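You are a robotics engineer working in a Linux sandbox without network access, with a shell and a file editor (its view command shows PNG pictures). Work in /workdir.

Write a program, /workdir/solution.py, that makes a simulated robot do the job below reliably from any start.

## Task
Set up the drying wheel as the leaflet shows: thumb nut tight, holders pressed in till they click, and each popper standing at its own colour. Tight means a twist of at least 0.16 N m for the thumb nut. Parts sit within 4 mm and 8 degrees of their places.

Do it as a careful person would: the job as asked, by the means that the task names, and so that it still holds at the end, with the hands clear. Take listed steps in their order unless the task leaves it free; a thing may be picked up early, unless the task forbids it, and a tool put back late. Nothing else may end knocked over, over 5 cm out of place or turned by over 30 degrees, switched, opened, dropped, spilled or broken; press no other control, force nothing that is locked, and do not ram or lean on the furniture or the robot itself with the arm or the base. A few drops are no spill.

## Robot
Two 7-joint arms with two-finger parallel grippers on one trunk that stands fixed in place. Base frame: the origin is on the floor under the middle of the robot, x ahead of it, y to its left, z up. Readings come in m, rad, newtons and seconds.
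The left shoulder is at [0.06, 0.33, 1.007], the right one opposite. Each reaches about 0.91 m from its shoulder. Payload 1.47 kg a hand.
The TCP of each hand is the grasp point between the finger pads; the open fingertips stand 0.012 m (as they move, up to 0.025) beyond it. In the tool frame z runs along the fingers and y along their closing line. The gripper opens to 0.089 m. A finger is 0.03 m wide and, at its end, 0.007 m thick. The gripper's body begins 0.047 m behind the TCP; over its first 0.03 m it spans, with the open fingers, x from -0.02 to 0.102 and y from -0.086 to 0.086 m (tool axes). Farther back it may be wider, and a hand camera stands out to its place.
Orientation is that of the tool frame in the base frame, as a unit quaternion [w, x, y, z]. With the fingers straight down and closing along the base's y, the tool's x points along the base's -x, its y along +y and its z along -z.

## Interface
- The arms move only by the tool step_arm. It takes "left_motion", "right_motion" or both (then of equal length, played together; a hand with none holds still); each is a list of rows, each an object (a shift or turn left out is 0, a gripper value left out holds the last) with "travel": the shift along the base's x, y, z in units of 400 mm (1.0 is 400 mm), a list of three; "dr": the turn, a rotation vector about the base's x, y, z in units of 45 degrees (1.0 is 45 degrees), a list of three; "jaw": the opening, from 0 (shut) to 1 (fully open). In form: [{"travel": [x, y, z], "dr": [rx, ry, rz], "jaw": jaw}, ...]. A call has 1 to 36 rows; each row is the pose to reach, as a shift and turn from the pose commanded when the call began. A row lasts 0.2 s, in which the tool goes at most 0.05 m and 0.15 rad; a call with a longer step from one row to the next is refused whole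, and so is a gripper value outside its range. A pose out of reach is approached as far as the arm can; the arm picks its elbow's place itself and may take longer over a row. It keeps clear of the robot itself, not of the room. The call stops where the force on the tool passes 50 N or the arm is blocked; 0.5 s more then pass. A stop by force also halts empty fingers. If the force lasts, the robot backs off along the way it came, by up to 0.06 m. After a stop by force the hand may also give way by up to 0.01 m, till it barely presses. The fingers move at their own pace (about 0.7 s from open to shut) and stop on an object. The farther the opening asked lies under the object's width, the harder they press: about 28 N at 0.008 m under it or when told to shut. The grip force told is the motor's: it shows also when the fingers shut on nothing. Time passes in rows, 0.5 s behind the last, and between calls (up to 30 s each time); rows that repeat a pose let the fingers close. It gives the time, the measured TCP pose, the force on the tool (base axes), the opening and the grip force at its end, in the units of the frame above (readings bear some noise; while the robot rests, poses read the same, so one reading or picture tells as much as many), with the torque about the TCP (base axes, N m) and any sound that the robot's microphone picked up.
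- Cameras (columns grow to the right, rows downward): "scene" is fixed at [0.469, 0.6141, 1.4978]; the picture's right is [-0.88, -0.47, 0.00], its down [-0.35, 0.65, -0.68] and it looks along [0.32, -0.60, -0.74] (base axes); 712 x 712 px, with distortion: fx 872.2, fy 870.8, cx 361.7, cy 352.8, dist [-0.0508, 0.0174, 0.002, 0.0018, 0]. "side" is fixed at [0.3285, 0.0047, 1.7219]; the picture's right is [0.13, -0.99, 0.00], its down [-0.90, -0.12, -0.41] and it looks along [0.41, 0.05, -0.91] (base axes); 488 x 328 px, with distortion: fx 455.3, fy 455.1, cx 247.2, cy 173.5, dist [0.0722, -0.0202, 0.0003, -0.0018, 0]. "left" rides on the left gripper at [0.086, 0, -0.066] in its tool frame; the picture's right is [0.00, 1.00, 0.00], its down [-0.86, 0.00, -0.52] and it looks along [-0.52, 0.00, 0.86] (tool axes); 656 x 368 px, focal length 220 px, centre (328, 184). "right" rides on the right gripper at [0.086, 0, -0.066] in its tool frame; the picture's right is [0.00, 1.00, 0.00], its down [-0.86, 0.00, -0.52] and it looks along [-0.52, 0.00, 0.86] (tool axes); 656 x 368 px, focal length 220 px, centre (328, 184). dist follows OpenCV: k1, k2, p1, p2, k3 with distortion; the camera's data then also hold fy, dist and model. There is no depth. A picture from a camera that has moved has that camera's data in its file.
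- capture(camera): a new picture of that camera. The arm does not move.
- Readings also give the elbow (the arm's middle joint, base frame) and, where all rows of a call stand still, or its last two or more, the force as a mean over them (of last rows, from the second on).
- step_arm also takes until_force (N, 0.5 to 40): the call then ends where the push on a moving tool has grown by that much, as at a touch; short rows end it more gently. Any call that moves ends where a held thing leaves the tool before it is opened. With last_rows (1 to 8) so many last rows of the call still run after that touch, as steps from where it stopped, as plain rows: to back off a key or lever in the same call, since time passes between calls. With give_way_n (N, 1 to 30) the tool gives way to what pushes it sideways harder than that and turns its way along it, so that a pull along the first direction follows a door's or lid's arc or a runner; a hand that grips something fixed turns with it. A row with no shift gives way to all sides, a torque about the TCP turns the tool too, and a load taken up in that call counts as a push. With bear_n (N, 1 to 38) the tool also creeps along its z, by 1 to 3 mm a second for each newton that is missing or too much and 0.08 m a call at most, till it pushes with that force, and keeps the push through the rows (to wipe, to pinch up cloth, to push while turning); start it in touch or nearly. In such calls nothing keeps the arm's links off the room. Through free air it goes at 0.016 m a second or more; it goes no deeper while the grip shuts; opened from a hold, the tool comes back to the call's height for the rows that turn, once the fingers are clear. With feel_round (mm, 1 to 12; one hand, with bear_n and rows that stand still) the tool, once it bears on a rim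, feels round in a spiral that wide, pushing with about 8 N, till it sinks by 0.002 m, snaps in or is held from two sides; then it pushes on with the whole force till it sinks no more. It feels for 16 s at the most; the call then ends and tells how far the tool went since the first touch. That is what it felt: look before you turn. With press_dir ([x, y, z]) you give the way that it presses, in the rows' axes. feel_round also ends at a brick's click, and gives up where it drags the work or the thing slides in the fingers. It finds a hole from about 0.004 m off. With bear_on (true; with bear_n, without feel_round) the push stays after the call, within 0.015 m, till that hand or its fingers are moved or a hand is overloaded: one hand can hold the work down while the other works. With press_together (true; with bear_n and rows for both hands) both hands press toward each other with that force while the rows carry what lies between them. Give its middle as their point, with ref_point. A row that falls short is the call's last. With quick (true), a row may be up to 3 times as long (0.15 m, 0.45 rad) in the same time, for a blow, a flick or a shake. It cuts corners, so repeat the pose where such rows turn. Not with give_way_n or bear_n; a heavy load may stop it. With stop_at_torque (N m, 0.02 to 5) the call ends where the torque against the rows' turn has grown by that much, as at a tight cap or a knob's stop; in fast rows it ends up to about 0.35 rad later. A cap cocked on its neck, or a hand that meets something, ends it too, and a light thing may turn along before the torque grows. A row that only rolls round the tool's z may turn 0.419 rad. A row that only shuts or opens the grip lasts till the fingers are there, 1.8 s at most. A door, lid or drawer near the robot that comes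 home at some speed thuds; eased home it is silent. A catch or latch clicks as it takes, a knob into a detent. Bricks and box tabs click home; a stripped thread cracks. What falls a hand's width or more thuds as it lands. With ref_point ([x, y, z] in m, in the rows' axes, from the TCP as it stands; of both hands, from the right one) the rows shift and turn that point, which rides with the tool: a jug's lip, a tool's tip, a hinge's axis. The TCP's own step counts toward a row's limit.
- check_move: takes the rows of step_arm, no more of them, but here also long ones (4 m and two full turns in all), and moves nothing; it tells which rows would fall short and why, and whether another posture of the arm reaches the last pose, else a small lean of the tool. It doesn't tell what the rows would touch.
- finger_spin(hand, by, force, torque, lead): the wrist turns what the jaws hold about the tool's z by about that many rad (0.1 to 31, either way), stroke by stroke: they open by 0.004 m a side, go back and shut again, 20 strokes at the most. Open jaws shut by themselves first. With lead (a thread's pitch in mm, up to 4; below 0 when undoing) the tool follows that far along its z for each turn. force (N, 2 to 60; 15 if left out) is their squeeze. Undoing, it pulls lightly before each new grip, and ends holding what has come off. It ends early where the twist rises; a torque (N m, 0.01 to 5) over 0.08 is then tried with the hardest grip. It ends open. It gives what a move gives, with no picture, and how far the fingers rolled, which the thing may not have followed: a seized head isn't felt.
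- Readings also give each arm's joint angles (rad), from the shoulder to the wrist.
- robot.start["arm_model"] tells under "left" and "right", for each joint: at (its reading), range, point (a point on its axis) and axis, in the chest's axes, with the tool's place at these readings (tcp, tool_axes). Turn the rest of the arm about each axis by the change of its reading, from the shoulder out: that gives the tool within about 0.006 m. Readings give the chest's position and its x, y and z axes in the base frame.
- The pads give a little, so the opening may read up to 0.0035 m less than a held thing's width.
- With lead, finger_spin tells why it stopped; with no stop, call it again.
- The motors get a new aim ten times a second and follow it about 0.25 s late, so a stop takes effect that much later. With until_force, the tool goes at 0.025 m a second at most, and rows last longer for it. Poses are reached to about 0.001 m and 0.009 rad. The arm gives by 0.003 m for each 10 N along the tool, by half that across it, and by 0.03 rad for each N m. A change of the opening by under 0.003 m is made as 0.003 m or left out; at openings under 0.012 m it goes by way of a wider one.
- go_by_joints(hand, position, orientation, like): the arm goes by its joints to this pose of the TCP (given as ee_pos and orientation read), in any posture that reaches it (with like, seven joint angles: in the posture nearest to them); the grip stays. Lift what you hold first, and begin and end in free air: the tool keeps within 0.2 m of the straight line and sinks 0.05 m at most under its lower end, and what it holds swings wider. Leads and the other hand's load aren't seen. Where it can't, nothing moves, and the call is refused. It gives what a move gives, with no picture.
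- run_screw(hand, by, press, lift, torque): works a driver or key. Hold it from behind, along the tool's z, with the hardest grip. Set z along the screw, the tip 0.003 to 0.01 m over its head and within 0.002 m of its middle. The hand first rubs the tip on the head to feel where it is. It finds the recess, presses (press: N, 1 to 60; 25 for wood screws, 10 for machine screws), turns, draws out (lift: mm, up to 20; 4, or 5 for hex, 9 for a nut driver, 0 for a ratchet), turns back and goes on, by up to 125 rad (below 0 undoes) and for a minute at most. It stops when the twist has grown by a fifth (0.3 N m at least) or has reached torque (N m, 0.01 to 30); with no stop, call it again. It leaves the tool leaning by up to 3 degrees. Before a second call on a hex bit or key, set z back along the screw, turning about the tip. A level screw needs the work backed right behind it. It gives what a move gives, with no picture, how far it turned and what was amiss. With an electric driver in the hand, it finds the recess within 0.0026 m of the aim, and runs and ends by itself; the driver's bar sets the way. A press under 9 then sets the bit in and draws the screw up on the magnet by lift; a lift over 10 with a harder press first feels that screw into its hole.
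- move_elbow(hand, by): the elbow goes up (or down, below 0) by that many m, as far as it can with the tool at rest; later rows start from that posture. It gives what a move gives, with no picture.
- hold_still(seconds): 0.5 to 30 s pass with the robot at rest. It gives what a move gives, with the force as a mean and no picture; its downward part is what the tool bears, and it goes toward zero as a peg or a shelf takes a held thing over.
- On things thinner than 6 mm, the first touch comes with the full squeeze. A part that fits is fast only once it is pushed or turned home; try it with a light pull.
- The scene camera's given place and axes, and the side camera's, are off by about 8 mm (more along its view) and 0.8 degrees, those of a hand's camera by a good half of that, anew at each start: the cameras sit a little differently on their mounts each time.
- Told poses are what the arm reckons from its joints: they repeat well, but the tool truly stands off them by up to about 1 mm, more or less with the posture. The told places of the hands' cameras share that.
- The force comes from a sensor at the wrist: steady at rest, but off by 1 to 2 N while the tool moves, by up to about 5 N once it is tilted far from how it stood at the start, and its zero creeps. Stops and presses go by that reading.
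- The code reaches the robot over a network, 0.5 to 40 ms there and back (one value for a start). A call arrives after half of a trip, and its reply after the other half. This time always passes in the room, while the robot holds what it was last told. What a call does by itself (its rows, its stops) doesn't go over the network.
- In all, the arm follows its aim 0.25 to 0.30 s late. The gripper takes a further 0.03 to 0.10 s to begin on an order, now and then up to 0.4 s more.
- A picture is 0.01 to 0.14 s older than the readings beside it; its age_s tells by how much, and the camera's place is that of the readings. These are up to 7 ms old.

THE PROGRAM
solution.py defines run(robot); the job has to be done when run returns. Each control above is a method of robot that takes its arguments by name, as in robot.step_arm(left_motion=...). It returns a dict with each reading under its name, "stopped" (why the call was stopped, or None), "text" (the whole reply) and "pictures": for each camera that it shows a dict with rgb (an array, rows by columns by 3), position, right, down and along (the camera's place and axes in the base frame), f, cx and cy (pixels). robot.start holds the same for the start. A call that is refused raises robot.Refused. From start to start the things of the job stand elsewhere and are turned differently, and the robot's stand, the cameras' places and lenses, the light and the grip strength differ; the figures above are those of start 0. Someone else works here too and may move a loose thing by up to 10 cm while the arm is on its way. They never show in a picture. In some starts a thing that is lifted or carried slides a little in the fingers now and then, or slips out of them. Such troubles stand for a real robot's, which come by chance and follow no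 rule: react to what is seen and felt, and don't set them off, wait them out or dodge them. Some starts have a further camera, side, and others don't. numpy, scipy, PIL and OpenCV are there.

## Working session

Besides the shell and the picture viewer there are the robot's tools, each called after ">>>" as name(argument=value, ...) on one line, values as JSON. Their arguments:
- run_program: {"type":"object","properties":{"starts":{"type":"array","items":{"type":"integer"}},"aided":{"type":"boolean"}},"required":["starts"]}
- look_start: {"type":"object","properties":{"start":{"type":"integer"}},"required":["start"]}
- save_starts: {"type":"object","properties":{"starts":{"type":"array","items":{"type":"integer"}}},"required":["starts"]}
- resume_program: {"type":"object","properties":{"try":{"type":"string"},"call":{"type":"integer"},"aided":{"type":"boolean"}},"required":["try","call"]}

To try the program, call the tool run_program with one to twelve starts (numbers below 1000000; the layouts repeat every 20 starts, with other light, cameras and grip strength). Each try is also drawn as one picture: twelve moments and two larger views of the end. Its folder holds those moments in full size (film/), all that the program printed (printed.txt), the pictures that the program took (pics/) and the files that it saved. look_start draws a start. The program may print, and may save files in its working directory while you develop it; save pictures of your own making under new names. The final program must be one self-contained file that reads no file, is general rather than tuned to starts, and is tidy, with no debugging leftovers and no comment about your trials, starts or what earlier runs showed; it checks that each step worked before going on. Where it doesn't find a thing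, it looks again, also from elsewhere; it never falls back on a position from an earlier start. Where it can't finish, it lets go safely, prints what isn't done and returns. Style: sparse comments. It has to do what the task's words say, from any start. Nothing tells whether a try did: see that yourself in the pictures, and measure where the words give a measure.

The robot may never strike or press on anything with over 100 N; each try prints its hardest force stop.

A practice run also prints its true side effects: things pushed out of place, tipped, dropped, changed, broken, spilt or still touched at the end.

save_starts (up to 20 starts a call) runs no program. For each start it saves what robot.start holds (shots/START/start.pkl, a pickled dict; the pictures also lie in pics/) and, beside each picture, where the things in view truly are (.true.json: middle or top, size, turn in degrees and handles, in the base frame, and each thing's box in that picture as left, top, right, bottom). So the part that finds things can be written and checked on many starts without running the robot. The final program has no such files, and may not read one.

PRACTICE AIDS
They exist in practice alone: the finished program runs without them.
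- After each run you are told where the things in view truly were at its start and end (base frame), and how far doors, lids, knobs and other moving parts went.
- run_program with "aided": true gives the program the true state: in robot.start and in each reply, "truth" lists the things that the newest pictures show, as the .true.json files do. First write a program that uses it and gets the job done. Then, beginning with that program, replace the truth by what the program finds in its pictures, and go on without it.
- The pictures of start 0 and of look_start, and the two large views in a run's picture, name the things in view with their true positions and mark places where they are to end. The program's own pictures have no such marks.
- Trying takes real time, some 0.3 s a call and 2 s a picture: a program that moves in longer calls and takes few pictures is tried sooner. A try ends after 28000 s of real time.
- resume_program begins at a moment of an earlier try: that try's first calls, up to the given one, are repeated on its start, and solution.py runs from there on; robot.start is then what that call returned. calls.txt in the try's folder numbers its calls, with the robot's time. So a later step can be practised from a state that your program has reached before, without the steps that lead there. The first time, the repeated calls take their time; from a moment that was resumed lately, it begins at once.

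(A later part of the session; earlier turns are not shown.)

```bash
cd /workdir; ls; ls dev tmp; cat build.sh; wc -l dev/*.py
```

```text
__pycache__
build.sh
dev
pics
runs
shots
solution.py
start0
tmp
dev:
__pycache__
base.py
exp1.py
exp2.py
exp3.py
exp4.py
p1_vision.py
p2_hand.py
p3_job.py
p4_steps.py
spy.py
vis.py

tmp:
a.png
b.png
cands.pkl
data.py
ed.py
fixR0.npy
geo.py
loads.pkl
m_scene0.png
m_scene1.png
m_side0.png
m_side1.png
mont.py
mounts.pkl
mounts2.pkl
replay.py
spylog.py
stock_017_start1.pkl
stock_017_start2.pkl
stock_017_start3.pkl
stock_017_start4.pkl
stock_019_start0.pkl
stock_019_start2.pkl
stock_019_start3.pkl
stock_019_start5.pkl
stock_019_start6.pkl
stock_019_start7.pkl
stock_019_start8.pkl
stock_019_start9.pkl
summ.py
t1.py
t10.py
t11.py
t12.py
t13.py
t14.py
t15.py
t16.py
t17.py
t18.py
t19.py
t2.py
t20.py
t21.py
t22.py
t23.py
t24.py
t3.py
t4.py
t5.py
t6.py
t7.py
t8.py
t9.py
#!/bin/bash
cd /workdir; cat dev/p[0-9]_*.py "$@" > solution.py; python3 -m py_compile solution.py && python3 -m pyflakes solution.py 2>/dev/null | head
   57 dev/base.py
   47 dev/exp1.py
   37 dev/exp2.py
   18 dev/exp3.py
   15 dev/exp4.py
  437 dev/p1_vision.py
  181 dev/p2_hand.py
  423 dev/p3_job.py
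  174 dev/p4_steps.py
   86 dev/spy.py
   57 dev/vis.py
 1532 total
```

```bash
cd /workdir; cat dev/p1_vision.py
```

```text
"""Set up the drying wheel: wheel, clamp collar, thumb nut, six holders, six poppers."""
import copy
from dataclasses import dataclass, field
from itertools import product

import cv2
import numpy as np
from scipy.ndimage import gaussian_filter1d
from scipy.optimize import least_squares, linear_sum_assignment
from scipy.spatial import ConvexHull
from scipy.spatial.transform import Rotation as Rot

UP = np.array([0.0, 0.0, 1.0])


class Trouble(Exception):
    """A step did not work."""


# ---------------------------------------------------------------- geometry

def level(angle):
    return np.array([np.cos(angle), np.sin(angle), 0.0])


def wrap(angle):
    return (angle + np.pi) % (2 * np.pi) - np.pi


def apart(a, b):
    return float(np.hypot(a[0] - b[0], a[1] - b[1]))


def circle(centre, radius, count):
    angles = np.arange(count) * 2 * np.pi / count
    return np.asarray(centre) + radius * np.stack([np.cos(angles), np.sin(angles), 0 * angles], -1)


@dataclass
class Pose:
    at: np.ndarray
    turn: Rot = field(default_factory=Rot.identity)

    def __call__(self, points):
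        return self.turn.apply(points) + self.at

    def __mul__(self, other):
        return Pose(self(other.at), self.turn * other.turn)

    def inverse(self):
        return Pose(-self.turn.inv().apply(self.at), self.turn.inv())

    def shifted(self, shift):
        return Pose(self.at + shift, self.turn)

    @property
    def axis(self):
        return self.turn.apply(UP)

    @property
    def tilt(self):
        return float(np.arccos(np.clip(self.axis[2], -1, 1)))

    @property
    def yaw(self):
        x = self.turn.apply([1, 0, 0])
        return float(np.arctan2(x[1], x[0]))


def upright(at, yaw=0.0):
    return Pose(np.array(at, float), Rot.from_euler('z', yaw))


# ---------------------------------------------------------------- the kit (sizes in m)

SEAT_CIRCLE, RING_RADIUS, WHEEL_RADIUS, DISC_HEIGHT, HUB_HEIGHT = 0.065, 0.0162, 0.085, 0.008, 0.016
PIN_OFFSET, PIN_HEIGHT, SHAFT_HEIGHT, THREAD_PITCH_MM = 0.013, 0.008, 0.041, 1.25
HOLDER_BODY, PEG_DEPTH = 0.022, 0.015
SEATS = np.array([SEAT_CIRCLE * level(np.radians(30 + 60 * k)) for k in range(6)])


@dataclass(eq=False)
class Shape:
    """A round part, with its origin in the middle of its upper face."""
    name: str
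    rims: list          # circles (centre, radius) on that face
    solids: list        # convex lathe profiles of (z, radius)
    rest: float         # height of that face over the mat as the kit is laid out
    width: float = 0.0  # where it is gripped
    dip: float = 0.0    # how far under that face the fingertips go
    outlined: bool = True

    @property
    def length(self):
        return -self.solids[-1][-1][0]

    @property
    def crown(self):
        return self.solids[0][0][0]


def tube(top, bottom, radius):
    return [(top, radius), (bottom, radius)]


def rims(*radii):
    return [((0, 0, 0), radius) for radius in radii]


MOTOR = Shape('motor', rims(0.0196), [tube(SHAFT_HEIGHT, 0, 0.004), tube(0, -0.012, 0.02), tube(-0.012, -0.062, 0.078)],
              rest=0.062, outlined=False)
WHEEL = Shape('wheel', [(seat, RING_RADIUS) for seat in SEATS],
              [tube(HUB_HEIGHT, 0, 0.021), tube(0, -DISC_HEIGHT, WHEEL_RADIUS)],
              rest=DISC_HEIGHT, width=0.042, dip=-0.003, outlined=False)
COLLAR = Shape('clamp collar', rims(0.0118, 0.0045), [tube(0, -0.008, 0.0118)], rest=0.008, width=0.0235, dip=0.006)
NUT = Shape('thumb nut', rims(0.0157, 0.0048), [tube(0, -0.016, 0.0157)], rest=0.016, width=0.032, dip=0.012)
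HOLDER = Shape('holder', rims(0.009, 0.0054), [tube(0, -HOLDER_BODY, 0.009), tube(-HOLDER_BODY, -0.03, 0.0045)],
               rest=0.034, width=0.018, dip=0.018)
POPPER = Shape('popper', rims(0.0103),
               [[(0, 0.0103), (-0.012, 0.0109), (-0.025, 0.011), (-0.04, 0.0103), (-0.057, 0.008), (-0.078, 0.0042)],
                tube(-0.078, -0.1, 0.004)], rest=0.104, width=0.022, dip=0.034)


@dataclass(eq=False)
class Part:
    shape: Shape
    pose: Pose
    colour: np.ndarray = None
    home: Pose = None   # where it was last picked up
    lost: bool = False

    def hulls(self, extra=0.0):
        return [self.pose(np.vstack([circle((0, 0, z), r + extra, 16) for z, r in profile]))
                for profile in self.shape.solids]

    def cloud(self):
        rings = []
        for profile in self.shape.solids:
            heights, radii = np.array(profile[::-1]).T
            for z in np.arange(heights[-1], heights[0], -0.012):
                for radius in np.arange(np.interp(z, heights, radii), 0, -0.02):
                    rings.append(circle((0, 0, z), radius, 8 + int(400 * radius)))
        return self.pose(np.vstack(rings))


# ---------------------------------------------------------------- seeing

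class View:
    """A hand camera's picture. mount is the camera's true pose in its told frame."""

    def __init__(self, picture, mount, white, fingers):
        self.rgb = picture['rgb'].astype(np.float32) / np.float32(white)
        axes = np.array([picture['right'], picture['down'], picture['along']], float).T
        self.told = Pose(np.array(picture['position'], float), Rot.from_matrix(axes))
        self.focal = picture['f']
        self.middle = np.array([picture['cx'], picture['cy']]) - 0.5
        camera = self.told * mount
        self.eye, self.axes = camera.at, camera.turn.as_matrix()
        self.free = np.zeros(self.rgb.shape[:2], np.uint8)
        self.free[2:-2, 2:-2] = 1
        self.hide(fingers)

    def hide(self, hulls):
        for hull in hulls:
            corners = np.clip(self.project(hull), -5000, 5000)
            cv2.fillConvexPoly(self.free, cv2.convexHull(corners.round().astype(np.int32)), 0)

    def past(self, parts, height):
        """The same view without what these parts cover where they rise above this height."""
        view = copy.copy(self)
        view.free = self.free.copy()
        view.hide(hull for part in parts for hull in part.hulls(0.001) if hull[:, 2].max() > height + 0.004)
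        return view

    def project(self, points):
        local = (np.asarray(points) - self.eye) @ self.axes
        return self.focal * local[..., :2] / np.maximum(local[..., 2:], 1e-3) + self.middle

    def sample(self, pixels):
        grid = np.clip(pixels, -9, 9999).astype(np.float32).reshape(-1, pixels.shape[-2], 2)
        colours = cv2.remap(self.rgb, grid, None, cv2.INTER_CUBIC, borderMode=cv2.BORDER_REPLICATE)
        return np.maximum(colours, 0).reshape(pixels.shape[:-1] + (3,))

    def shows(self, pixels):
        index = np.clip(pixels.round(), 0, np.array(self.free.shape[::-1]) - 1).astype(int)
        return self.free[index[..., 1], index[..., 0]] > 0

    def colour(self, points):
        """Median colour of the points that are in sight, or None."""
        pixels = self.project(points)
        seen = self.shows(pixels)
        return np.median(self.sample(pixels)[seen], axis=0) + 1 if seen.mean() > 0.3 else None


class Plan:
    """A view redrawn as a map of one horizontal plane."""

    def __init__(self, view, centre, half, cell):
        steps = np.arange(-half, half + cell / 2, cell)
        self.points = np.stack(np.broadcast_arrays(centre[0] + steps[None], centre[1] + steps[:, None], centre[2]), -1)
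        pixels = view.project(self.points)
        self.cell, seen = cell, view.shows(pixels)
        shade = cv2.GaussianBlur(np.log(view.sample(pixels) + 12), (0, 0), 0.9)
        gx, gy = (cv2.Sobel(shade, cv2.CV_32F, *d, scale=1 / 8) for d in ((1, 0), (0, 1)))
        power = (gx * gx + gy * gy).sum(2)
        floor = 4 * np.median(power[seen]) + 2e-5 if seen.any() else 1.0
        weight = (seen / (power + floor)).astype(np.float32)
        self.grain = [(gx * gx - gy * gy).sum(2) * weight, (2 * gx * gy).sum(2) * weight]

    def roundness(self, radius):
        """For each cell, how much of a circle of this radius round it is edge (at most 1)."""
        reach = int(radius / self.cell) + 3
        y, x = np.mgrid[-reach:reach + 1, -reach:reach + 1]
        band = np.exp(-0.5 * ((np.hypot(x, y) - radius / self.cell) / 0.6) ** 2)
        angle = 2 * np.arctan2(y, x)
        return sum(cv2.filter2D(grain, -1, (band * wave(angle) / band.sum()).astype(np.float32))
                   for grain, wave in zip(self.grain, (np.cos, np.sin)))

    def peaks(self, score, least, most=30):
        tops = np.argwhere((score >= cv2.dilate(score, np.ones((7, 7), np.uint8))) & (score > least))
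        tops = sorted(map(tuple, tops), key=lambda top: -score[top])[:most]
        return [self.points[top] for top in tops]


def outline(view, shape, pose):
    """Points (in the part's frame) and picture normals of the edges that the part should show."""
    points, normals = [], []

    def add(ring, keep=True):
        pixels = view.project(pose(ring))
        along = np.roll(pixels, -1, 0) - np.roll(pixels, 1, 0)
        normal = np.stack([along[:, 1], -along[:, 0]], -1) / (np.linalg.norm(along, axis=1)[:, None] + 1e-9)
        keep = keep & view.shows(pixels)
        points.append(ring[keep])
        normals.append(normal[keep])

    for centre, radius in shape.rims:
        add(circle(centre, radius, 40 if radius > 0.006 else 24))
    hidden = [view.project(pose(circle(*shape.rims[0], 40)))]
    for profile in shape.solids if shape.outlined else ():
        knots = np.vstack([circle((0, 0, z), r, 48) for z, r in profile])
        pixels = view.project(pose(knots)).astype(np.float32)
        order = cv2.convexHull(pixels, returnPoints=False)[:, 0]
        order = np.append(order, order[0])
        path = np.append(0, np.cumsum(np.linalg.norm(np.diff(pixels[order], axis=0), axis=1)))
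        marks = np.linspace(0, path[-1], int(np.clip(path[-1] / 2.5, 8, 120)), endpoint=False)
        ring = np.stack([np.interp(marks, path, knots[order, k]) for k in range(3)], -1)
        keep = np.ones(len(ring), bool)
        for cover in hidden:
            cover = cv2.convexHull(cover.astype(np.float32))
            keep &= [cv2.pointPolygonTest(cover, tuple(p), True) < -1 for p in view.project(pose(ring))]
        add(ring, keep)
        hidden.append(pixels)
    return np.vstack(points), np.vstack(normals)


def nearest_edges(view, pixels, normals, width):
    """Offsets along the normals to the clearest edge within width pixels; nan where there is none."""
    steps = np.arange(-width - 1, width + 1.01, 0.25)
    strips = np.sqrt(view.sample(pixels[:, None] + steps[None, :, None] * normals[:, None]) + 4)
    slope = np.linalg.norm(gaussian_filter1d(strips, 2.5, axis=1, order=1), axis=2) * 4
    crest = np.zeros_like(slope)
    inner = slope[:, 1:-1]
    crest[:, 1:-1] = inner * (inner > slope[:, :-2]) * (inner >= slope[:, 2:])
    best = np.clip((crest * np.exp(-0.5 * (steps / width) ** 2)).argmax(1), 1, len(steps) - 2)
    before, top, after = (slope[np.arange(len(best)), best + k] for k in (-1, 0, 1))
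    offset = steps[best] + 0.125 * (before - after) / np.minimum(before - 2 * top + after, -1e-6)
    return np.where((crest[np.arange(len(best)), best] > 0.4) & (np.abs(offset) <= width + 0.5), offset, np.nan)


def track(views, shape, start, freedom, widths=(4, 2.5, 1.5, 1.5)):
    """Fit a part's edges. Each row of freedom is one standard deviation of (shift, turn) from start.
    Gives the pose and the share of edge points that were met."""
    def posed(x):
        change = x @ freedom
        return Pose(start.at + change[:3], Rot.from_rotvec(change[3:]) * start.turn)

    x, met = np.zeros(len(freedom)), 0.0
    for width in widths:
        pose, matches, expected = posed(x), [], 0
        for view in views:
            points, normals = outline(view, shape, pose)
            if len(points):
                pixels = view.project(pose(points))
                offset = nearest_edges(view, pixels, normals, width)
                found = np.isfinite(offset)
                if found.any():
                    matches.append((view, points[found], normals[found], (pixels + offset[:, None] * normals)[found]))
                expected += len(points)
        if sum(len(match[1]) for match in matches) < 12:
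            return pose, 0.0

        def misses(x):
            pose = posed(x)
            return np.concatenate([((view.project(pose(p)) - edge) * n).sum(1) for view, p, n, edge in matches])

        for _ in range(3):
            miss = misses(x)
            slope = np.stack([(misses(x + step) - miss) * 100 for step in np.eye(len(x)) / 100], -1)
            weighted = slope.T / (1 + (miss / (0.3 * width)) ** 2)
            x = x - np.linalg.solve(weighted @ slope + np.eye(len(x)), weighted @ miss + x)
        met = float((np.abs(misses(x)) < 0.7).sum() / expected)
    return posed(x), met


def best_track(views, shape, starts, freedom, widths=(4, 2.5, 1.5, 1.5)):
    """The best of the fits from several starts; the first start is preferred."""
    fits = [track(views, shape, start, freedom, widths) for start in starts]
    return max(fits, key=lambda fit: fit[1] + 0.04 * (fit is fits[0]))


def round_faces(view, shape, centre, reach):
    """The two likeliest middles of the part's face within reach of the centre."""
    plan = Plan(view, centre, reach + shape.rims[0][1] + 0.003, 0.001)
    score = np.mean([plan.roundness(radius) for _, radius in shape.rims], axis=0)
    return plan.peaks(score * (np.linalg.norm(plan.points - centre, axis=2) < reach), 0.15, 2)


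def loose(across=0.0, height=0.0, tilt=0.0, yaw=0.0):
    spread = np.diag([across, across, height, tilt, tilt, yaw])
    return spread[spread.any(1)]


def saturation(colour):
    return 1 - colour.min() / colour.max()


def find_wheel(view, centre, half, heights):
    """The best level hexagon of seat rings in the view (its yaw up to a sixth of a turn), or None."""
    best = (0.4, None)
    for z in heights:
        plan = Plan(view, (centre[0], centre[1], z), half + WHEEL_RADIUS, 0.002)
        rings = cv2.dilate(plan.roundness(RING_RADIUS), np.ones((3, 3), np.uint8))
        for yaw in np.radians(np.arange(0, 60, 3)):
            cells = (upright((0, 0, 0), yaw)(SEATS) / plan.cell).round().astype(int)
            score = sum(np.roll(rings, (-y, -x), (0, 1)) for x, y, _ in cells) / 6
            top = np.unravel_index(score.argmax(), score.shape)
            if score[top] > best[0]:
                best = (score[top], upright(plan.points[top], yaw))
    if best[1] is None:
        return None
    pose, _ = track([view], WHEEL, best[1], loose(0.01, 0.01, 0.02, 0.1), (6, 4))
    pose, met = track([view], WHEEL, pose, loose(0.01, 0.01, 0.05, 0.1), (2.5, 1.5))
    return pose if met > 0.55 else None


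def facing_like(wheel, other):
    """The wheel's pose, counted by sixths of a turn to face as the other does."""
    return wheel * upright((0, 0, 0), round(wrap(other.yaw - wheel.yaw) / (np.pi / 3)) * np.pi / 3)


def pin_hole_facing(view, wheel):
    """The wheel's pose with its x axis through the hub's pin hole, or None."""
    turns = [wheel * upright((0, 0, 0), k * np.pi / 3) for k in range(6)]
    shades = [view.colour(pose(circle((PIN_OFFSET, 0, HUB_HEIGHT), 0.0015, 8))) for pose in turns]
    shades = np.array([np.inf if shade is None else shade.mean() for shade in shades])
    darkest, second = np.sort(shades)[:2]
    return turns[shades.argmin()] if np.isfinite(second) and darkest < 0.8 * second else None


def pin_facing(views, flange):
    """The flange's pose with its x axis through the red drive pin, or None."""
    redness = np.zeros(120)
    for view in views:
        for z in np.linspace(0.3, 0.9, 4) * PIN_HEIGHT:
            pixels = view.project(circle(flange.at + z * UP, PIN_OFFSET, 120))
            r, g, b = (view.sample(pixels) + 8).T
            redness += view.shows(pixels) * np.clip(r / np.maximum(g, b) - 1.3, 0, 0.7) / (4 * len(views))
    pointer = redness ** 2 @ circle((0, 0, 0), 1, 120)
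    if redness.max() < 0.2 or np.linalg.norm(pointer) < 0.9 * (redness ** 2).sum():
        return None
    return upright(flange.at, np.arctan2(pointer[1], pointer[0]))


def face_colour(view, shape, pose):
    return view.colour(pose(circle((0, 0, 0), 0.75 * shape.rims[0][1], 20)))


def resembles(view, shape, pose):
    """Whether the shades of a round thing are those of this kind of part."""
    if shape is MOTOR:
        return pin_facing([view], pose) is not None
    face, hole = face_colour(view, shape, pose), view.colour(pose(circle((0, 0, 0), 0.002, 8)))
    if face is None or hole is None:
        return False
    if shape is POPPER:
        return saturation(face) > 0.3
    if shape is NUT:
        around = view.colour(pose(circle((0, 0, 0), 0.024, 24)))
        return saturation(face) < 0.35 and around is not None and face.mean() < 1.1 * around.mean()
    return saturation(face) < 0.35 and face.mean() > 1.5 * hole.mean()


def agreement(view, shape, pose):
    """The share of the part's edges that the view shows where they should be."""
    points, normals = outline(view, shape, pose)
    if len(points) < 16:
        return 0.0
    return float((np.abs(nearest_edges(view, view.project(pose(points)), normals, 1.5)) < 0.9).mean())


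def find_parts(views, shape, centre, half):
    """Upright parts of this kind with their faces at the centre's height, the clearest first.
    Where there are several views, the best three count."""
    plans = [Plan(view, centre, half, 0.001) for view in views]
    scores = [np.mean([plan.roundness(radius) for _, radius in shape.rims], axis=0) for plan in plans]
    found = []
    for point in plans[0].peaks(np.sort(scores, axis=0)[-3:].mean(0), 0.2):
        near = [view for view in views if view.shows(view.project(point))]
        near = sorted(near, key=lambda view: apart(view.eye, point))[:4]
        if len(near) >= min(len(views), 2) and any(resembles(view, shape, upright(point)) for view in near):
            pose, _ = track(near, shape, upright(point), loose(0.002, 0.001), (2, 1.5, 1.5))
            shares = sorted(agreement(view, shape, pose) * resembles(view, shape, pose) for view in near)
            found.append((np.mean(shares[-3:]), pose))
    return [pose for share, pose in sorted(found, key=lambda item: -item[0]) if share > 0.45]


def camera_mount(sightings):
    """The camera's mount error and the wheel's pose from (view, wheel as seen) pairs.
    Also gives the misfit, in units of what the arm's own errors explain."""
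    first = sightings[0][1]

    def unpack(x):
        wheel = Pose(first.at + x[6:9], Rot.from_rotvec(x[9:]) * upright(UP, first.yaw).turn)
        return Pose(x[:3], Rot.from_rotvec(x[3:6])), wheel

    def misses(x):
        mount, wheel = unpack(x)
        rows = [x[:3] / (0.004, 0.004, 0.01), x[3:6] / 0.005, x[9:11] / 0.002]
        for view, seen in sightings:
            off = wheel.inverse() * view.told * mount * view.told.inverse() * facing_like(seen, first)
            rows += [off.at / 0.0006, off.turn.as_rotvec() / 0.004]
        return np.concatenate(rows)

    fit = least_squares(misses, np.zeros(12), x_scale=1e-3)
    return *unpack(fit.x), float(np.sqrt(np.mean(fit.fun[8:] ** 2)))
```

```bash
cd /workdir; cat dev/p2_hand.py
```

```text
# ---------------------------------------------------------------- the hands

CAMERA_AT = np.array([0.086, 0.0, -0.066])
CAMERA_AXIS = np.array([-0.5172, 0.0, 0.8559])
CAMERA_DOWN = np.radians(31)  # the lean at which the camera looks straight down
FINGERS_DOWN = Rot.from_quat([1, 0, 0, 0])
FULL_GAP = 0.089


def attitude(head, lean, roll=0.0):
    """head is the side that the camera is on; lean tips the fingers toward it."""
    return Rot.from_euler('ZYX', [head, -lean, roll]) * FINGERS_DOWN


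def fingertip(gap):
    """How far the fingertips stand beyond the TCP at this opening."""
    return np.sqrt(0.055 ** 2 - (gap / 2 - 0.0088) ** 2) - 0.030


def finger_hulls(gap):
    """Corner points of the convex pieces of both fingers, in the tool frame."""
    tip, pad = fingertip(gap), gap / 2
    blade = [(0.0155, pad, pad + 0.0075, tip + 0.0005), (0.0165, pad, pad + 0.013, tip - 0.038)]
    knuckle = [(0.019, pad, pad + 0.022, tip - 0.036), (0.019, pad, pad + 0.042, tip - 0.058),
               (0.019, 0.012, 0.05, -0.085)]
    return [np.array([(sx * x, side * y, z) for x, near, far, z in piece for sx in (-1, 1) for y in (near, far)])
            for piece in (blade, knuckle) for side in (-1, 1)]


def clearance(tool, gap, points):
    """The least distance from the points to the hand; below zero inside it."""
    tip, pad = fingertip(gap), gap / 2
    boxes = np.array([[(-0.016, 0, tip - 0.038), (0.016, pad + 0.011, tip)],
                      [(-0.019, 0, tip - 0.05), (0.019, pad + 0.028, tip - 0.036)],
                      [(-0.02, 0, -0.077), (0.02, pad + 0.042, tip - 0.05)],
                      [(0.0, 0, -0.1), (0.105, 0.025, -0.047)],
                      [(-0.04, 0, -0.25), (0.04, 0.06, -0.077)]])
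    boxes[:, 0, 1] = -boxes[:, 1, 1]
    beyond = np.abs(tool.inverse()(points)[:, None] - boxes.mean(1)) - (boxes[:, 1] - boxes[:, 0]) / 2
    return float((np.linalg.norm(np.maximum(beyond, 0), axis=2) + np.minimum(beyond.max(2), 0)).min(initial=1))


def aimed(point, distance, head, lean):
    """The tool pose at which the camera has the point in its middle."""
    turn = attitude(head, lean)
    return Pose(point - turn.apply(CAMERA_AT + distance * CAMERA_AXIS), turn)


def grip_on(shape, lean):
    """The tool's pose in the frame of an upright part that it holds."""
    tips = 0.015 * abs(np.sin(lean)) - shape.dip
    half = min(shape.crown - tips, 0.024) / 2
    turn = attitude(0, lean)
    return Pose((tips + half) * UP - turn.apply(UP) * (fingertip(shape.width) - half / np.cos(lean)), turn)


def heard(reply, sound):
    return any(line.startswith('heard') and sound in line for line in reply['text'].splitlines())


class Hand:
    def __init__(self, robot, side):
        self.robot, self.side = robot, side
        self.sign = 1 if side == 'left' else -1
        self.shoulder = np.add(robot.start['chest position'], robot.start['arm_model'][side]['point'][0])
        self.mount, self.white, self.calibrated = Pose(np.zeros(3)), np.ones(3), False
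        self.load, self.grip, self.clicked = None, None, False
        self.read(robot.start)

    def read(self, reply):
        w, x, y, z = reply[self.side + '_orientation']
        self.tool = Pose(np.array(reply[self.side + '_ee_pos'], float), Rot.from_quat([x, y, z, w]))
        self.gap, self.joints = reply[self.side + '_finger_gap'], reply[self.side + '_joint angles']
        self.force = np.array(reply[self.side + '_contact_force'], float)
        self.clicked |= heard(reply, 'snap') or heard(reply, 'click')
        if self.load:
            self.load.pose = self.tool * self.grip
            if self.gap < 0.5 * self.load.shape.width:
                part, self.load = self.load, None
                part.lost = True
                raise Trouble('the %s slipped out of the fingers' % part.shape.name)
        return reply

    def look(self):
        picture = self.robot.capture(camera=self.side)['pictures'][self.side]
        return View(picture, self.mount, self.white, [self.tool(hull) for hull in finger_hulls(self.gap)])

    def bearing(self, point):
        return float(np.arctan2(point[1] - self.shoulder[1], point[0] - self.shoulder[0]))

    def spare_reach(self, tool):
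        wrist = tool((0, 0, -0.247)) - self.shoulder
        return 0.6488 - float(np.hypot(wrist[2], np.hypot(wrist[0], wrist[1]) - 0.076))

    def within_reach(self, tool):
        while self.spare_reach(tool) < 0.008:
            tool = tool.shifted(-0.005 * level(self.bearing(tool.at)))
        return tool

    def angles(self, tool):
        """Head, lean and roll, with the head counted within the range of the wrist."""
        head, pitch, roll = (tool.turn * FINGERS_DOWN).as_euler('ZYX')
        middle = -0.3 * self.sign
        return np.array([middle + wrap(head - middle), -pitch, roll])

    def play(self, rows, **options):
        return self.read(self.robot.step_arm(**{self.side + '_motion': rows}, **options))

    def move(self, goal, gap=None, stride=0.04, settle=0, **options):
        """Go straight to the goal. Tells whether something stopped the hand."""
        start, angles = self.tool, self.angles(self.tool)
        shift, swing = goal.at - start.at, self.angles(goal) - angles
        count = int(max(np.linalg.norm(shift) / stride, np.abs(swing).sum() / 0.14)) + 1
        if count + settle > 36 or abs(swing[0]) > 2.8:
            midway = Pose(start.at + shift / 2, attitude(*(angles + swing / 2)))
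            return self.move(midway, gap, stride, **options) or self.move(goal, gap, stride, settle, **options)
        rows = []
        for share in np.minimum(np.arange(1, count + settle + 1) / count, 1):
            turn = attitude(*(angles + share * swing)) * start.turn.inv()
            rows.append({'travel': (share * shift / 0.4).tolist(), 'dr': (turn.as_rotvec() / (np.pi / 4)).tolist()})
            if gap is not None:
                rows[-1]['jaw'] = gap / FULL_GAP
        return bool(self.play(rows, **options)['stopped'])

    def go(self, goal, gap=None, exact=False):
        """A move through free air."""
        if self.move(goal, gap, settle=2 if exact else 1):
            raise Trouble('the %s hand was stopped on its way' % self.side)
        if exact and np.linalg.norm(goal.at - self.tool.at) > 0.0003:
            self.move(goal, settle=1)
        if np.linalg.norm(goal.at - self.tool.at) > 0.01:
            raise Trouble('the %s hand fell short of its goal' % self.side)

    def unfold(self, goal):
        """Go to the goal in the posture that keeps the joints far from their ends over the table."""
        x, y, z, w = goal.turn.as_quat().tolist()
        self.read(self.robot.go_by_joints(hand=self.side, position=goal.at.tolist(), orientation=[w, x, y, z],
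                                          like=[-0.3, 0.4, 0, 1.4, 0, 1.3, 0]))

    def jaws(self, gap):
        self.play([{'jaw': gap / FULL_GAP}] * 2)

    def feel_round(self, force):
        """Bear down and search for the hole in a small spiral."""
        self.play([{'travel': [0, 0, 0]}] * 5, bear_n=force, press_dir=[0, 0, -1], feel_round=3)

    def nudge(self, shift, turn=np.zeros(3)):
        """Change the commanded pose, which a push holds apart from the measured one, and come to rest."""
        count = int(np.linalg.norm(shift) / 0.004) + 1
        return self.play([{'travel': (share * shift / 0.4).tolist(), 'dr': (share * turn / (np.pi / 4)).tolist()}
                          for share in np.minimum(np.arange(1, count + 3) / count, 1)])

    def press(self, most, deepest):
        """Push straight down in small steps until a click, the force most or the height deepest.
        The arm would give and tip under the load, so each step also works against that."""
        start, rest, told, turned = self.tool, self.force, np.zeros(3), np.zeros(3)
        flat, outward = np.array([1, 1, 0]), level(self.bearing(start.at))
        way = -(UP + 0.7 * start.axis * flat + 0.08 * outward)
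        for _ in range(25):
            push = self.force - rest
            if self.clicked or push[2] > most or self.tool.at[2] < deepest:
                break
            shift = 0.0035 * way + (0.0002 * push + 0.5 * (start.at - self.tool.at)) * flat
            turn = 0.8 * (start.turn * self.tool.turn.inv()).as_rotvec() + 0.003 * np.cross(UP, outward)
            told, turned = told + shift, turned + turn
            if self.nudge(shift, turn)['stopped']:
                return
        self.nudge(self.tool.at - start.at - told + 0.0001 * max(self.force[2] - rest[2], 0) * UP, -turned)

    def hold(self, part):
        self.load, self.grip = part, self.tool.inverse() * part.pose

    def release(self, gap):
        self.load = None
        self.jaws(gap)

    def placing(self, pose):
        """The tool pose that puts the load at this pose."""
        return pose * self.grip.inverse()
```

```bash
cd /workdir; cat dev/p3_job.py
```

```text
# ---------------------------------------------------------------- the job

# Where the camera looks down from (x, y), in rounds; later rounds are for what has not been found.
LOOKOUTS = [[(0.60, -0.15), (0.72, -0.15), (0.76, 0.05), (0.74, 0.18), (0.66, 0.24), (0.58, 0.18), (0.62, 0.02)],
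            [(0.48, -0.28), (0.48, -0.08), (0.48, 0.12), (0.60, -0.36), (0.76, -0.28)]]
# Head (from the arm's bearing) and lean in degrees, and distance, of the looks that calibrate a camera.
CALIBRATION_LOOKS = [(0, 31, 0.24), (-65, 12, 0.18), (0, 31, 0.18), (0, 8, 0.18), (65, 12, 0.18), (110, 0, 0.18),
                     (-110, 0, 0.18)]
ATTEMPTS = 5
TWIST = 0.25     # N m on the thumb nut
OPENING = 0.018  # how much wider than a part the fingers open


def standing(base, point, yaw):
    """The pose at a point of the base, square to it and facing yaw."""
    return base * upright(point, yaw - base.yaw)


def distance_to_path(points, start, end):
    way = (end - start)[:2]
    share = np.clip((points - start)[:, :2] @ way / (way @ way + 1e-9), 0, 1)
    return np.linalg.norm((points - start)[:, :2] - share[:, None] * way, axis=1)


class Job:
    def __init__(self, robot):
        self.robot = robot
        self.hands = [Hand(robot, 'right'), Hand(robot, 'left')]
        self.busy = None
        self.mat = None
        self.parts = []
        self.wheel = self.motor = None
        self.ring_colours = None
        self.mounted = []
        self.seated, self.standing = {}, {}

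    # ---- moving about

    def others(self, *parts):
        return [part for part in self.parts if part not in parts]

    def spares(self, shape):
        return [part for part in self.parts if part.shape is shape and part not in self.mounted]

    def passing_height(self, start, goal, load=None, grip=None):
        """A TCP height at which the hand and its load clear everything between two poses."""
        height = self.mat + 0.15
        for part in self.others(load):
            points = np.vstack(part.hulls())
            near = distance_to_path(points, start.at, goal.at) < 0.1
            height = max(height, points[near, 2].max(initial=0) + 0.045)
            if load:
                hanging = Part(load.shape, start * grip)
                below = start.at[2] - np.vstack(hanging.hulls())[:, 2].min()
                radius = max(r for profile in load.shape.solids for _, r in profile)
                near = distance_to_path(points, hanging.pose.at, goal(grip.at)) < radius + 0.025
                height = max(height, points[near, 2].max(initial=0) + below + 0.015)
        return height

    def travel(self, hand, goal, gap=None):
        """Up, across and down."""
        height = self.passing_height(hand.tool, goal, hand.load, hand.grip)
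        for tool in (hand.tool, goal):
            if tool.at[2] < height - 0.002:
                hand.go(tool.shifted((height - tool.at[2]) * UP), gap if tool is goal else None)
        hand.go(goal, gap)

    def park(self, hand):
        goal = Pose(hand.shoulder + 0.5 * level(0.3 * hand.sign) + 0.03 * UP, attitude(0, 0))
        if hand.tool.at[2] < goal.at[2] - 0.06:
            self.travel(hand, goal)
        if hand.joints[1] < 0:
            hand.unfold(goal)
        elif apart(hand.tool.at, goal.at) > 0.01:
            hand.go(goal)

    def use(self, hand):
        """Give this hand the table to itself."""
        if self.busy is not hand:
            self.park(self.hands[hand is self.hands[0]])
            self.park(hand)
            self.busy = hand
        if self.wheel and not hand.calibrated:
            self.calibrate(hand)

    def look_down(self, hand, point, distance):
        """A picture from straight above, or from as near to that as the arm reaches."""
        tool = aimed(np.array(point), distance, 0.5 * hand.bearing(point), CAMERA_DOWN)
        if self.mat is None:
            hand.go(hand.within_reach(tool))
        else:
            tool = tool.shifted(max(self.passing_height(tool, tool) - tool.at[2], 0) * UP)
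            self.travel(hand, hand.within_reach(tool), FULL_GAP)
        return hand.look()

    # ---- finding things

    def search_wheel(self):
        for x, y in sum(LOOKOUTS, []):
            hand = self.hands[y > 0]
            self.use(hand)
            view = self.look_down(hand, (x, y, hand.shoulder[2]), 0.12)
            heights = np.arange(0.6, 0.9, 0.015) if self.mat is None else self.mat + np.arange(-0.01, 0.1, 0.015)
            pose = find_wheel(view, view.eye, 0.3, heights)
            if pose:
                return pose
        raise Trouble('the wheel is not in sight')

    def calibrate(self, hand):
        """Measure how the hand's camera sits on its mount, from several looks at the wheel."""
        hand.mount, hand.white = Pose(np.zeros(3)), np.ones(3)
        centre, sightings = self.wheel.pose.at, []
        for head, lean, distance in CALIBRATION_LOOKS:
            head = hand.bearing(centre) - hand.sign * np.radians(head)
            tool = hand.within_reach(aimed(centre, distance, head, np.radians(lean)))
            if sightings:
                hand.go(tool)
            else:
                self.travel(hand, tool, FULL_GAP)
            view = hand.look()
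            seen = find_wheel(view, centre, 0.04, centre[2] + np.arange(-0.024, 0.025, 0.008))
            if seen:
                sightings.append((view, seen))
                centre = sightings[0][1].at
            if len(sightings) == 6:
                break
        if len(sightings) < 4:
            raise Trouble('the wheel is not where it was seen')
        mount, pose, misfit = camera_mount(sightings)
        if misfit > 1.5:
            raise Trouble('the looks at the wheel do not agree')
        view, seen = sightings[0]
        white = view.colour(seen(circle((0, 0, 0), 0.038, 36)))
        hand.mount, hand.white, hand.calibrated = mount, white / white.mean(), True
        self.wheel.pose = facing_like(pose, self.wheel.pose)

    def meet_wheel(self):
        pose = self.search_wheel()
        self.mat = pose.at[2] - DISC_HEIGHT
        self.wheel = Part(WHEEL, pose)
        self.parts = [self.wheel]
        hand = min(self.hands, key=lambda hand: apart(hand.shoulder, pose.at))
        self.use(hand)
        self.mat = self.wheel.pose.at[2] - DISC_HEIGHT
        self.read_wheel(hand)

    def read_wheel(self, hand):
        """Find the wheel's pin hole and the colours of its rings."""
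        for distance in (0.2, 0.26):
            view = self.look_down(hand, self.wheel.pose.at, distance)
            pose = find_wheel(view, self.wheel.pose.at, 0.11, [self.mat + DISC_HEIGHT])
            pose = pose and pin_hole_facing(view, pose)
            colours = pose and [view.colour(pose(circle(seat, 0.012, 24))) for seat in SEATS]
            if colours and all(colour is not None for colour in colours):
                self.wheel.pose, self.ring_colours = upright(pose.at, pose.yaw), colours
                return
        raise Trouble('the pin hole and rings of the wheel cannot be made out')

    def take_stock(self, wanted):
        """Look over the table until as many loose parts of each shape are seen as wanted."""
        hand, views = self.busy, []
        for lookouts in LOOKOUTS:
            views += [self.look_down(hand, (x, y, self.mat), 0.31) for x, y in lookouts]
            middle = np.mean([view.eye for view in views], axis=0)
            for shape, count in wanted.items():
                self.parts = self.others(*self.spares(shape))
                poses = find_parts(views, shape, (middle[0], middle[1], self.mat + shape.rest), 0.42)
                for pose in poses:
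                    if len(self.spares(shape)) < count and not self.taken(pose.at):
                        self.parts.append(Part(shape, pose))
                        if shape is POPPER:
                            colours = [face_colour(view, shape, pose) for view in views if apart(view.eye, pose.at) < 0.25]
                            self.parts[-1].colour = max((c for c in colours if c is not None), key=saturation)
            if all(len(self.spares(shape)) == count for shape, count in wanted.items()):
                return
        raise Trouble('not in sight: ' + ', '.join(s.name for s, n in wanted.items() if len(self.spares(s)) < n))

    def taken(self, point):
        """Whether a known part already stands at this place."""
        return any(apart(point, part.pose.at) < max(r for profile in part.shape.solids for _, r in profile) * 0.8 + 0.008
                   for part in self.parts)

    def measure_motor(self, hand):
        flange = self.motor.pose.at
        views = [self.look_down(hand, flange, 0.19)]
        poses = find_parts(views, MOTOR, flange, 0.12)
        if not poses:
            raise Trouble('the motor is not where it was seen')
        flange = poses[0].at
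        for head in (0.7, -0.7):
            tool = aimed(flange, 0.19, hand.bearing(flange) + head, np.radians(12))
            if hand.spare_reach(tool) > 0.005:
                self.travel(hand, tool)
                views.append(hand.look())
        pose, met = track(views, MOTOR, poses[0], loose(0.002, 0.002), (2, 1.5, 1.5))
        pose = pin_facing(views[:1], pose)
        if met < 0.5 or not pose:
            raise Trouble("the motor's flange and pin cannot be made out")
        self.motor.pose = pose

    def follow(self, view, part, spread=(0.003, 0.0005)):
        """Update a part that should be about where it was. Tells whether it is."""
        view = view.past(self.others(part), part.pose.at[2])
        faces = [] if part is self.wheel else round_faces(view, part.shape, part.pose.at, 0.012)
        starts = [part.pose, *(Pose(face, part.pose.turn) for face in faces)]
        pose, met = best_track([view], part.shape, starts, loose(*spread), (6, 4, 2.5, 1.5, 1.5)[bool(faces):])
        if met < (0.55 if part is self.wheel else 0.4):
            return False
        if part is self.wheel:
            for rider in [*self.seated.values(), *self.standing.values()]:
                rider.pose = pose * part.pose.inverse() * rider.pose
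        part.pose = pose
        return True

    def follow_wheel(self, view):
        if not self.follow(view, self.wheel, (0.002, 0.001, 0.01, 0.06)):
            raise Trouble('the wheel is not where it was seen')

    def follow_load(self, hand, view):
        """Measure how the load sits in the fingers, as it may have slid or tipped there."""
        part, pads = hand.load, hand.tool((0, 0, 0.015))
        x, y, _ = hand.tool.turn.as_matrix().T
        arm = part.pose.at - pads
        freedom = np.array([[*(0.001 * y), 0, 0, 0], [*(0.002 * UP), 0, 0, 0], [*(0.001 * x), 0, 0, 0],
                            [*np.cross(0.03 * y, arm), *(0.03 * y)], [*np.cross(0.01 * x, arm), *(0.01 * x)],
                            [0, 0, 0, *(0.03 * part.pose.axis)]])
        starts = [Pose(pads - slide * UP, Rot.from_rotvec(tip * y)) * part.pose.shifted(-pads)
                  for tip, slide in product((0, -0.07, 0.07), (0, 0.003, 0.006))]
        pose, met = best_track([view], part.shape, starts, freedom if part.shape is WHEEL else freedom[:5])
        if part.shape is not WHEEL:
            slid, slid_met = best_track([view], part.shape, starts[:3], freedom[:2])
            alike = np.linalg.norm(pose.axis - slid.axis) < 0.035 and apart(pose.at, slid.at) < 0.002
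            if alike or met < slid_met + 0.1:
                pose, met = slid, slid_met
        if met > 0.35:
            part.pose = pose
            hand.hold(part)

    def follow_popper(self, view, seat):
        """Measure how a popper leans in its holder. Gives how far its top is off, or None if it is not there."""
        popper = self.popper_for[seat]
        foot = upright(self.seated[seat].pose.at - PEG_DEPTH * UP)
        top = foot.at + POPPER.length * UP
        view = view.past(self.others(popper), top[2] + 0.01)
        freedom = np.vstack([[[*np.cross(axis, POPPER.length * UP), *axis] for axis in 0.05 * np.eye(3)[:2]],
                             loose(0.0005, 0.0005)])
        leans = [np.cross(UP, face - top) / POPPER.length for face in round_faces(view, POPPER, top, 0.011) or [top]]
        starts = [foot * Pose(np.zeros(3), Rot.from_rotvec(lean)) * upright(POPPER.length * UP) for lean in leans]
        pose, met = best_track([view], POPPER, starts, freedom, (2.5, 1.5, 1.5))
        if met < 0.35:
            return None
        popper.pose = pose
        return (pose.at - foot.at) * (1, 1, 0)

    # ---- picking and placing

    def fence(self):
        """Points round the kit that stand for whatever is beside it."""
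        corners = self.kit[ConvexHull(self.kit).vertices]
        posts = np.vstack([np.linspace(a, b, int(apart(a, b) / 0.012) + 2)
                           for a, b in zip(corners, np.roll(corners, 1, 0))])
        return np.vstack([np.column_stack([posts, np.full(len(posts), self.mat + z)]) for z in (0.06, 0.08, 0.1)])

    def crowding(self, part, point):
        """A function that rates how near a hand comes to other things while it has the part at this point."""
        shape, clouds = part.shape, []
        for points in (np.vstack([other.cloud() for other in self.others(part)]), self.fence()):
            off = np.linalg.norm(points[:, :2] - point[:2], axis=1)
            clouds.append(points[(off > shape.width / 2) & (off < 0.16) & (points[:, 2] > point[2] - shape.dip)])

        def rate(tool):
            kit, fence = (clearance(tool, shape.width + OPENING, points) for points in clouds)
            return 200 * max(0.012 - kit, 0) + 60 * max(0.008 - fence, 0)
        return rate

    def plan(self, part, place, hands=None):
        """The cost, hand, lean and heads at both ends of the best way to take a part to its place."""
        shape, best = part.shape, (np.inf,)
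        ends = (part.pose.at, place.at)
        crowding = [self.crowding(part, end) for end in ends]
        heads = np.radians(np.arange(-120, 121, 10))
        for hand, lean in product(hands or self.hands, np.radians(np.arange(0, 33, 4))):
            grip = grip_on(shape, lean)
            bite_lost = 0.015 * np.sin(lean) / (shape.crown + shape.dip)
            tools = [upright(end, hand.bearing(end)) * grip for end in ends]
            if bite_lost > 0.5 or min(hand.spare_reach(tool) for tool in tools) < 0:
                continue
            height = self.passing_height(*tools, part, grip.inverse())

            def cost(k, head):
                tool, swing = upright(ends[k], head) * grip, abs(head - hand.bearing(ends[k]))
                spare = min(hand.spare_reach(tool), hand.spare_reach(tool.shifted((height - tool.at[2]) * UP)))
                if spare < 0.004 or swing > 2.3:
                    return np.inf
                return crowding[k](tool) + 50 * max(0.025 - spare, 0) + 0.1 * swing

            first = hand.bearing(ends[0]) + heads
            second = first + wrap(place.yaw - part.pose.yaw) if shape is WHEEL else hand.bearing(ends[1]) + heads
            picks, puts = (np.array([cost(k, head) for head in row]) for k, row in enumerate((first, second)))
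            i, j = [(picks + puts).argmin()] * 2 if shape is WHEEL else (picks.argmin(), puts.argmin())
            total = picks[i] + puts[j] + lean + 3 * bite_lost + 0.3 * (hand is not self.busy)
            if total < best[0]:
                best = (total, hand, lean, first[i], second[j])
        if not np.isfinite(best[0]):
            raise Trouble('the %s is out of reach' % shape.name)
        return best

    def search(self, part):
        """Look for a part that is not where it was."""
        if part.shape is WHEEL:
            part.pose = self.search_wheel()
            self.read_wheel(self.busy)
            part.lost = False
            return
        view = self.look_down(self.busy, (*part.pose.at[:2], self.mat), 0.25)
        self.parts.remove(part)
        centre = (*part.pose.at[:2], self.mat + part.shape.rest)
        poses = [pose for pose in find_parts([view], part.shape, centre, 0.13) if not self.taken(pose.at)]
        self.parts.append(part)
        if not poses:
            raise Trouble('the %s is not in sight' % part.shape.name)
        part.pose, part.lost = poses[0], False

    def take(self, part, place, hands=None):
        """Pick up a part for this place. Gives the hand and the yaw at which to put the part there."""
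        shape = part.shape
        for _ in range(4):
            if part.lost:
                self.search(part)
            _, hand, lean, head, last_head = self.plan(part, place, hands)
            self.use(hand)
            grip, planned = grip_on(shape, lean), part.pose
            above = (shape.crown + shape.dip + 0.012) * UP
            self.travel(hand, upright(part.pose.at + above, head) * grip, shape.width + OPENING)
            part.lost = not self.follow(hand.look(), part)
            if part.lost or apart(planned.at, part.pose.at) > 0.008:
                continue
            hand.go(upright(part.pose.at + above, head) * grip, exact=True)
            if hand.move(upright(part.pose.at, head) * grip, stride=0.005, settle=2, until_force=6):
                raise Trouble('the fingers met something beside the %s' % shape.name)
            part.lost = not self.follow(hand.look(), part, (0.002, 0.0005))
            if part.lost:
                continue
            hand.jaws(0)
            if abs(hand.gap - shape.width + 0.001) > 0.003:
                hand.jaws(shape.width + OPENING)
                continue
            if shape is not WHEEL:
                part.pose = upright(part.pose.at, head)
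            part.home = part.pose
            hand.hold(part)
            hand.grip.at[1] = 0
            hand.move(hand.tool.shifted(0.025 * UP), stride=0.008)
            return hand, place.yaw if shape is WHEEL else last_head
        raise Trouble('the %s could not be gripped' % shape.name)

    def hover(self, hand, place, height, follow_base, aside=0.0):
        """Bring the load over its place. One picture shows both the load and the base that it goes on."""
        def over(shift=0.0):
            return hand.placing(place().shifted(height * UP - shift * level(place().yaw)))

        self.travel(hand, over(aside))
        for _ in range(3):
            view = hand.look()
            self.follow_load(hand, view)
            follow_base(view)
            if np.linalg.norm(over(aside).at - hand.tool.at) < 0.003:
                return hand.go(over(), exact=True)
            hand.go(over(aside))
        raise Trouble('the %s does not come to rest over its place' % hand.load.shape.name)

    def touch_down(self, hand, place, force, stride=0.0016, **options):
        """Lower the load until it touches. Gives how far it then stands above its place."""
        down = (place.at[2] - hand.load.pose.at[2] - 0.004) * UP
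        hand.move(hand.tool.shifted(down), stride=stride, settle=2, until_force=force, **options)
        return hand.load.pose.at[2] - place.at[2]

    def insert(self, hand, place, near, **options):
        """Lower a small load to within near of its place, tapping round for the hole if need be."""
        above = self.touch_down(hand, place, 3, **options)
        middle = hand.tool.shifted(0.002 * UP)
        for offset in [np.zeros(3), *circle((0, 0, 0), 0.0009, 6), *circle((0, 0, 0), 0.0018, 9)]:
            if above < near:
                break
            hand.go(hand.tool.shifted(0.002 * UP))
            hand.go(Pose(np.append(middle.at[:2], hand.tool.at[2]) + offset, middle.turn), exact=True)
            above = self.touch_down(hand, place, 2.5, 0.001, **options)
        if not -0.004 < above < near:
            raise Trouble('the %s does not go into its place' % hand.load.shape.name)
        return above

    def leave(self, hand):
        """Let go of the load and rise clear of it."""
        shape = hand.load.shape
        hand.release(shape.width + OPENING)
        hand.go(hand.tool.shifted((shape.crown + shape.dip + 0.012) * UP))


    def put_back(self, hand):
        """Set the load down where it was picked up, or else straight under the hand."""
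        part = hand.load
        try:
            self.hover(hand, lambda: part.home, 0.02, lambda view: None)
            self.insert(hand, part.home, 0.005)
        except (Trouble, self.robot.Refused):
            if not hand.load:
                return
            hand.move(hand.tool.shifted((self.mat - hand.tool.at[2]) * UP), stride=0.005, until_force=3)
            part.lost = True
        self.leave(hand)

    def attempt(self, step, *arguments):
        """Do a step, starting it afresh when something goes wrong."""
        for tries_left in range(ATTEMPTS, 0, -1):
            try:
                if self.busy and self.busy.load:
                    self.put_back(self.busy)
                return step(*arguments)
            except (Trouble, self.robot.Refused) as trouble:
                print('!!! Trouble:', trouble)
                if tries_left == 1:
                    raise
```

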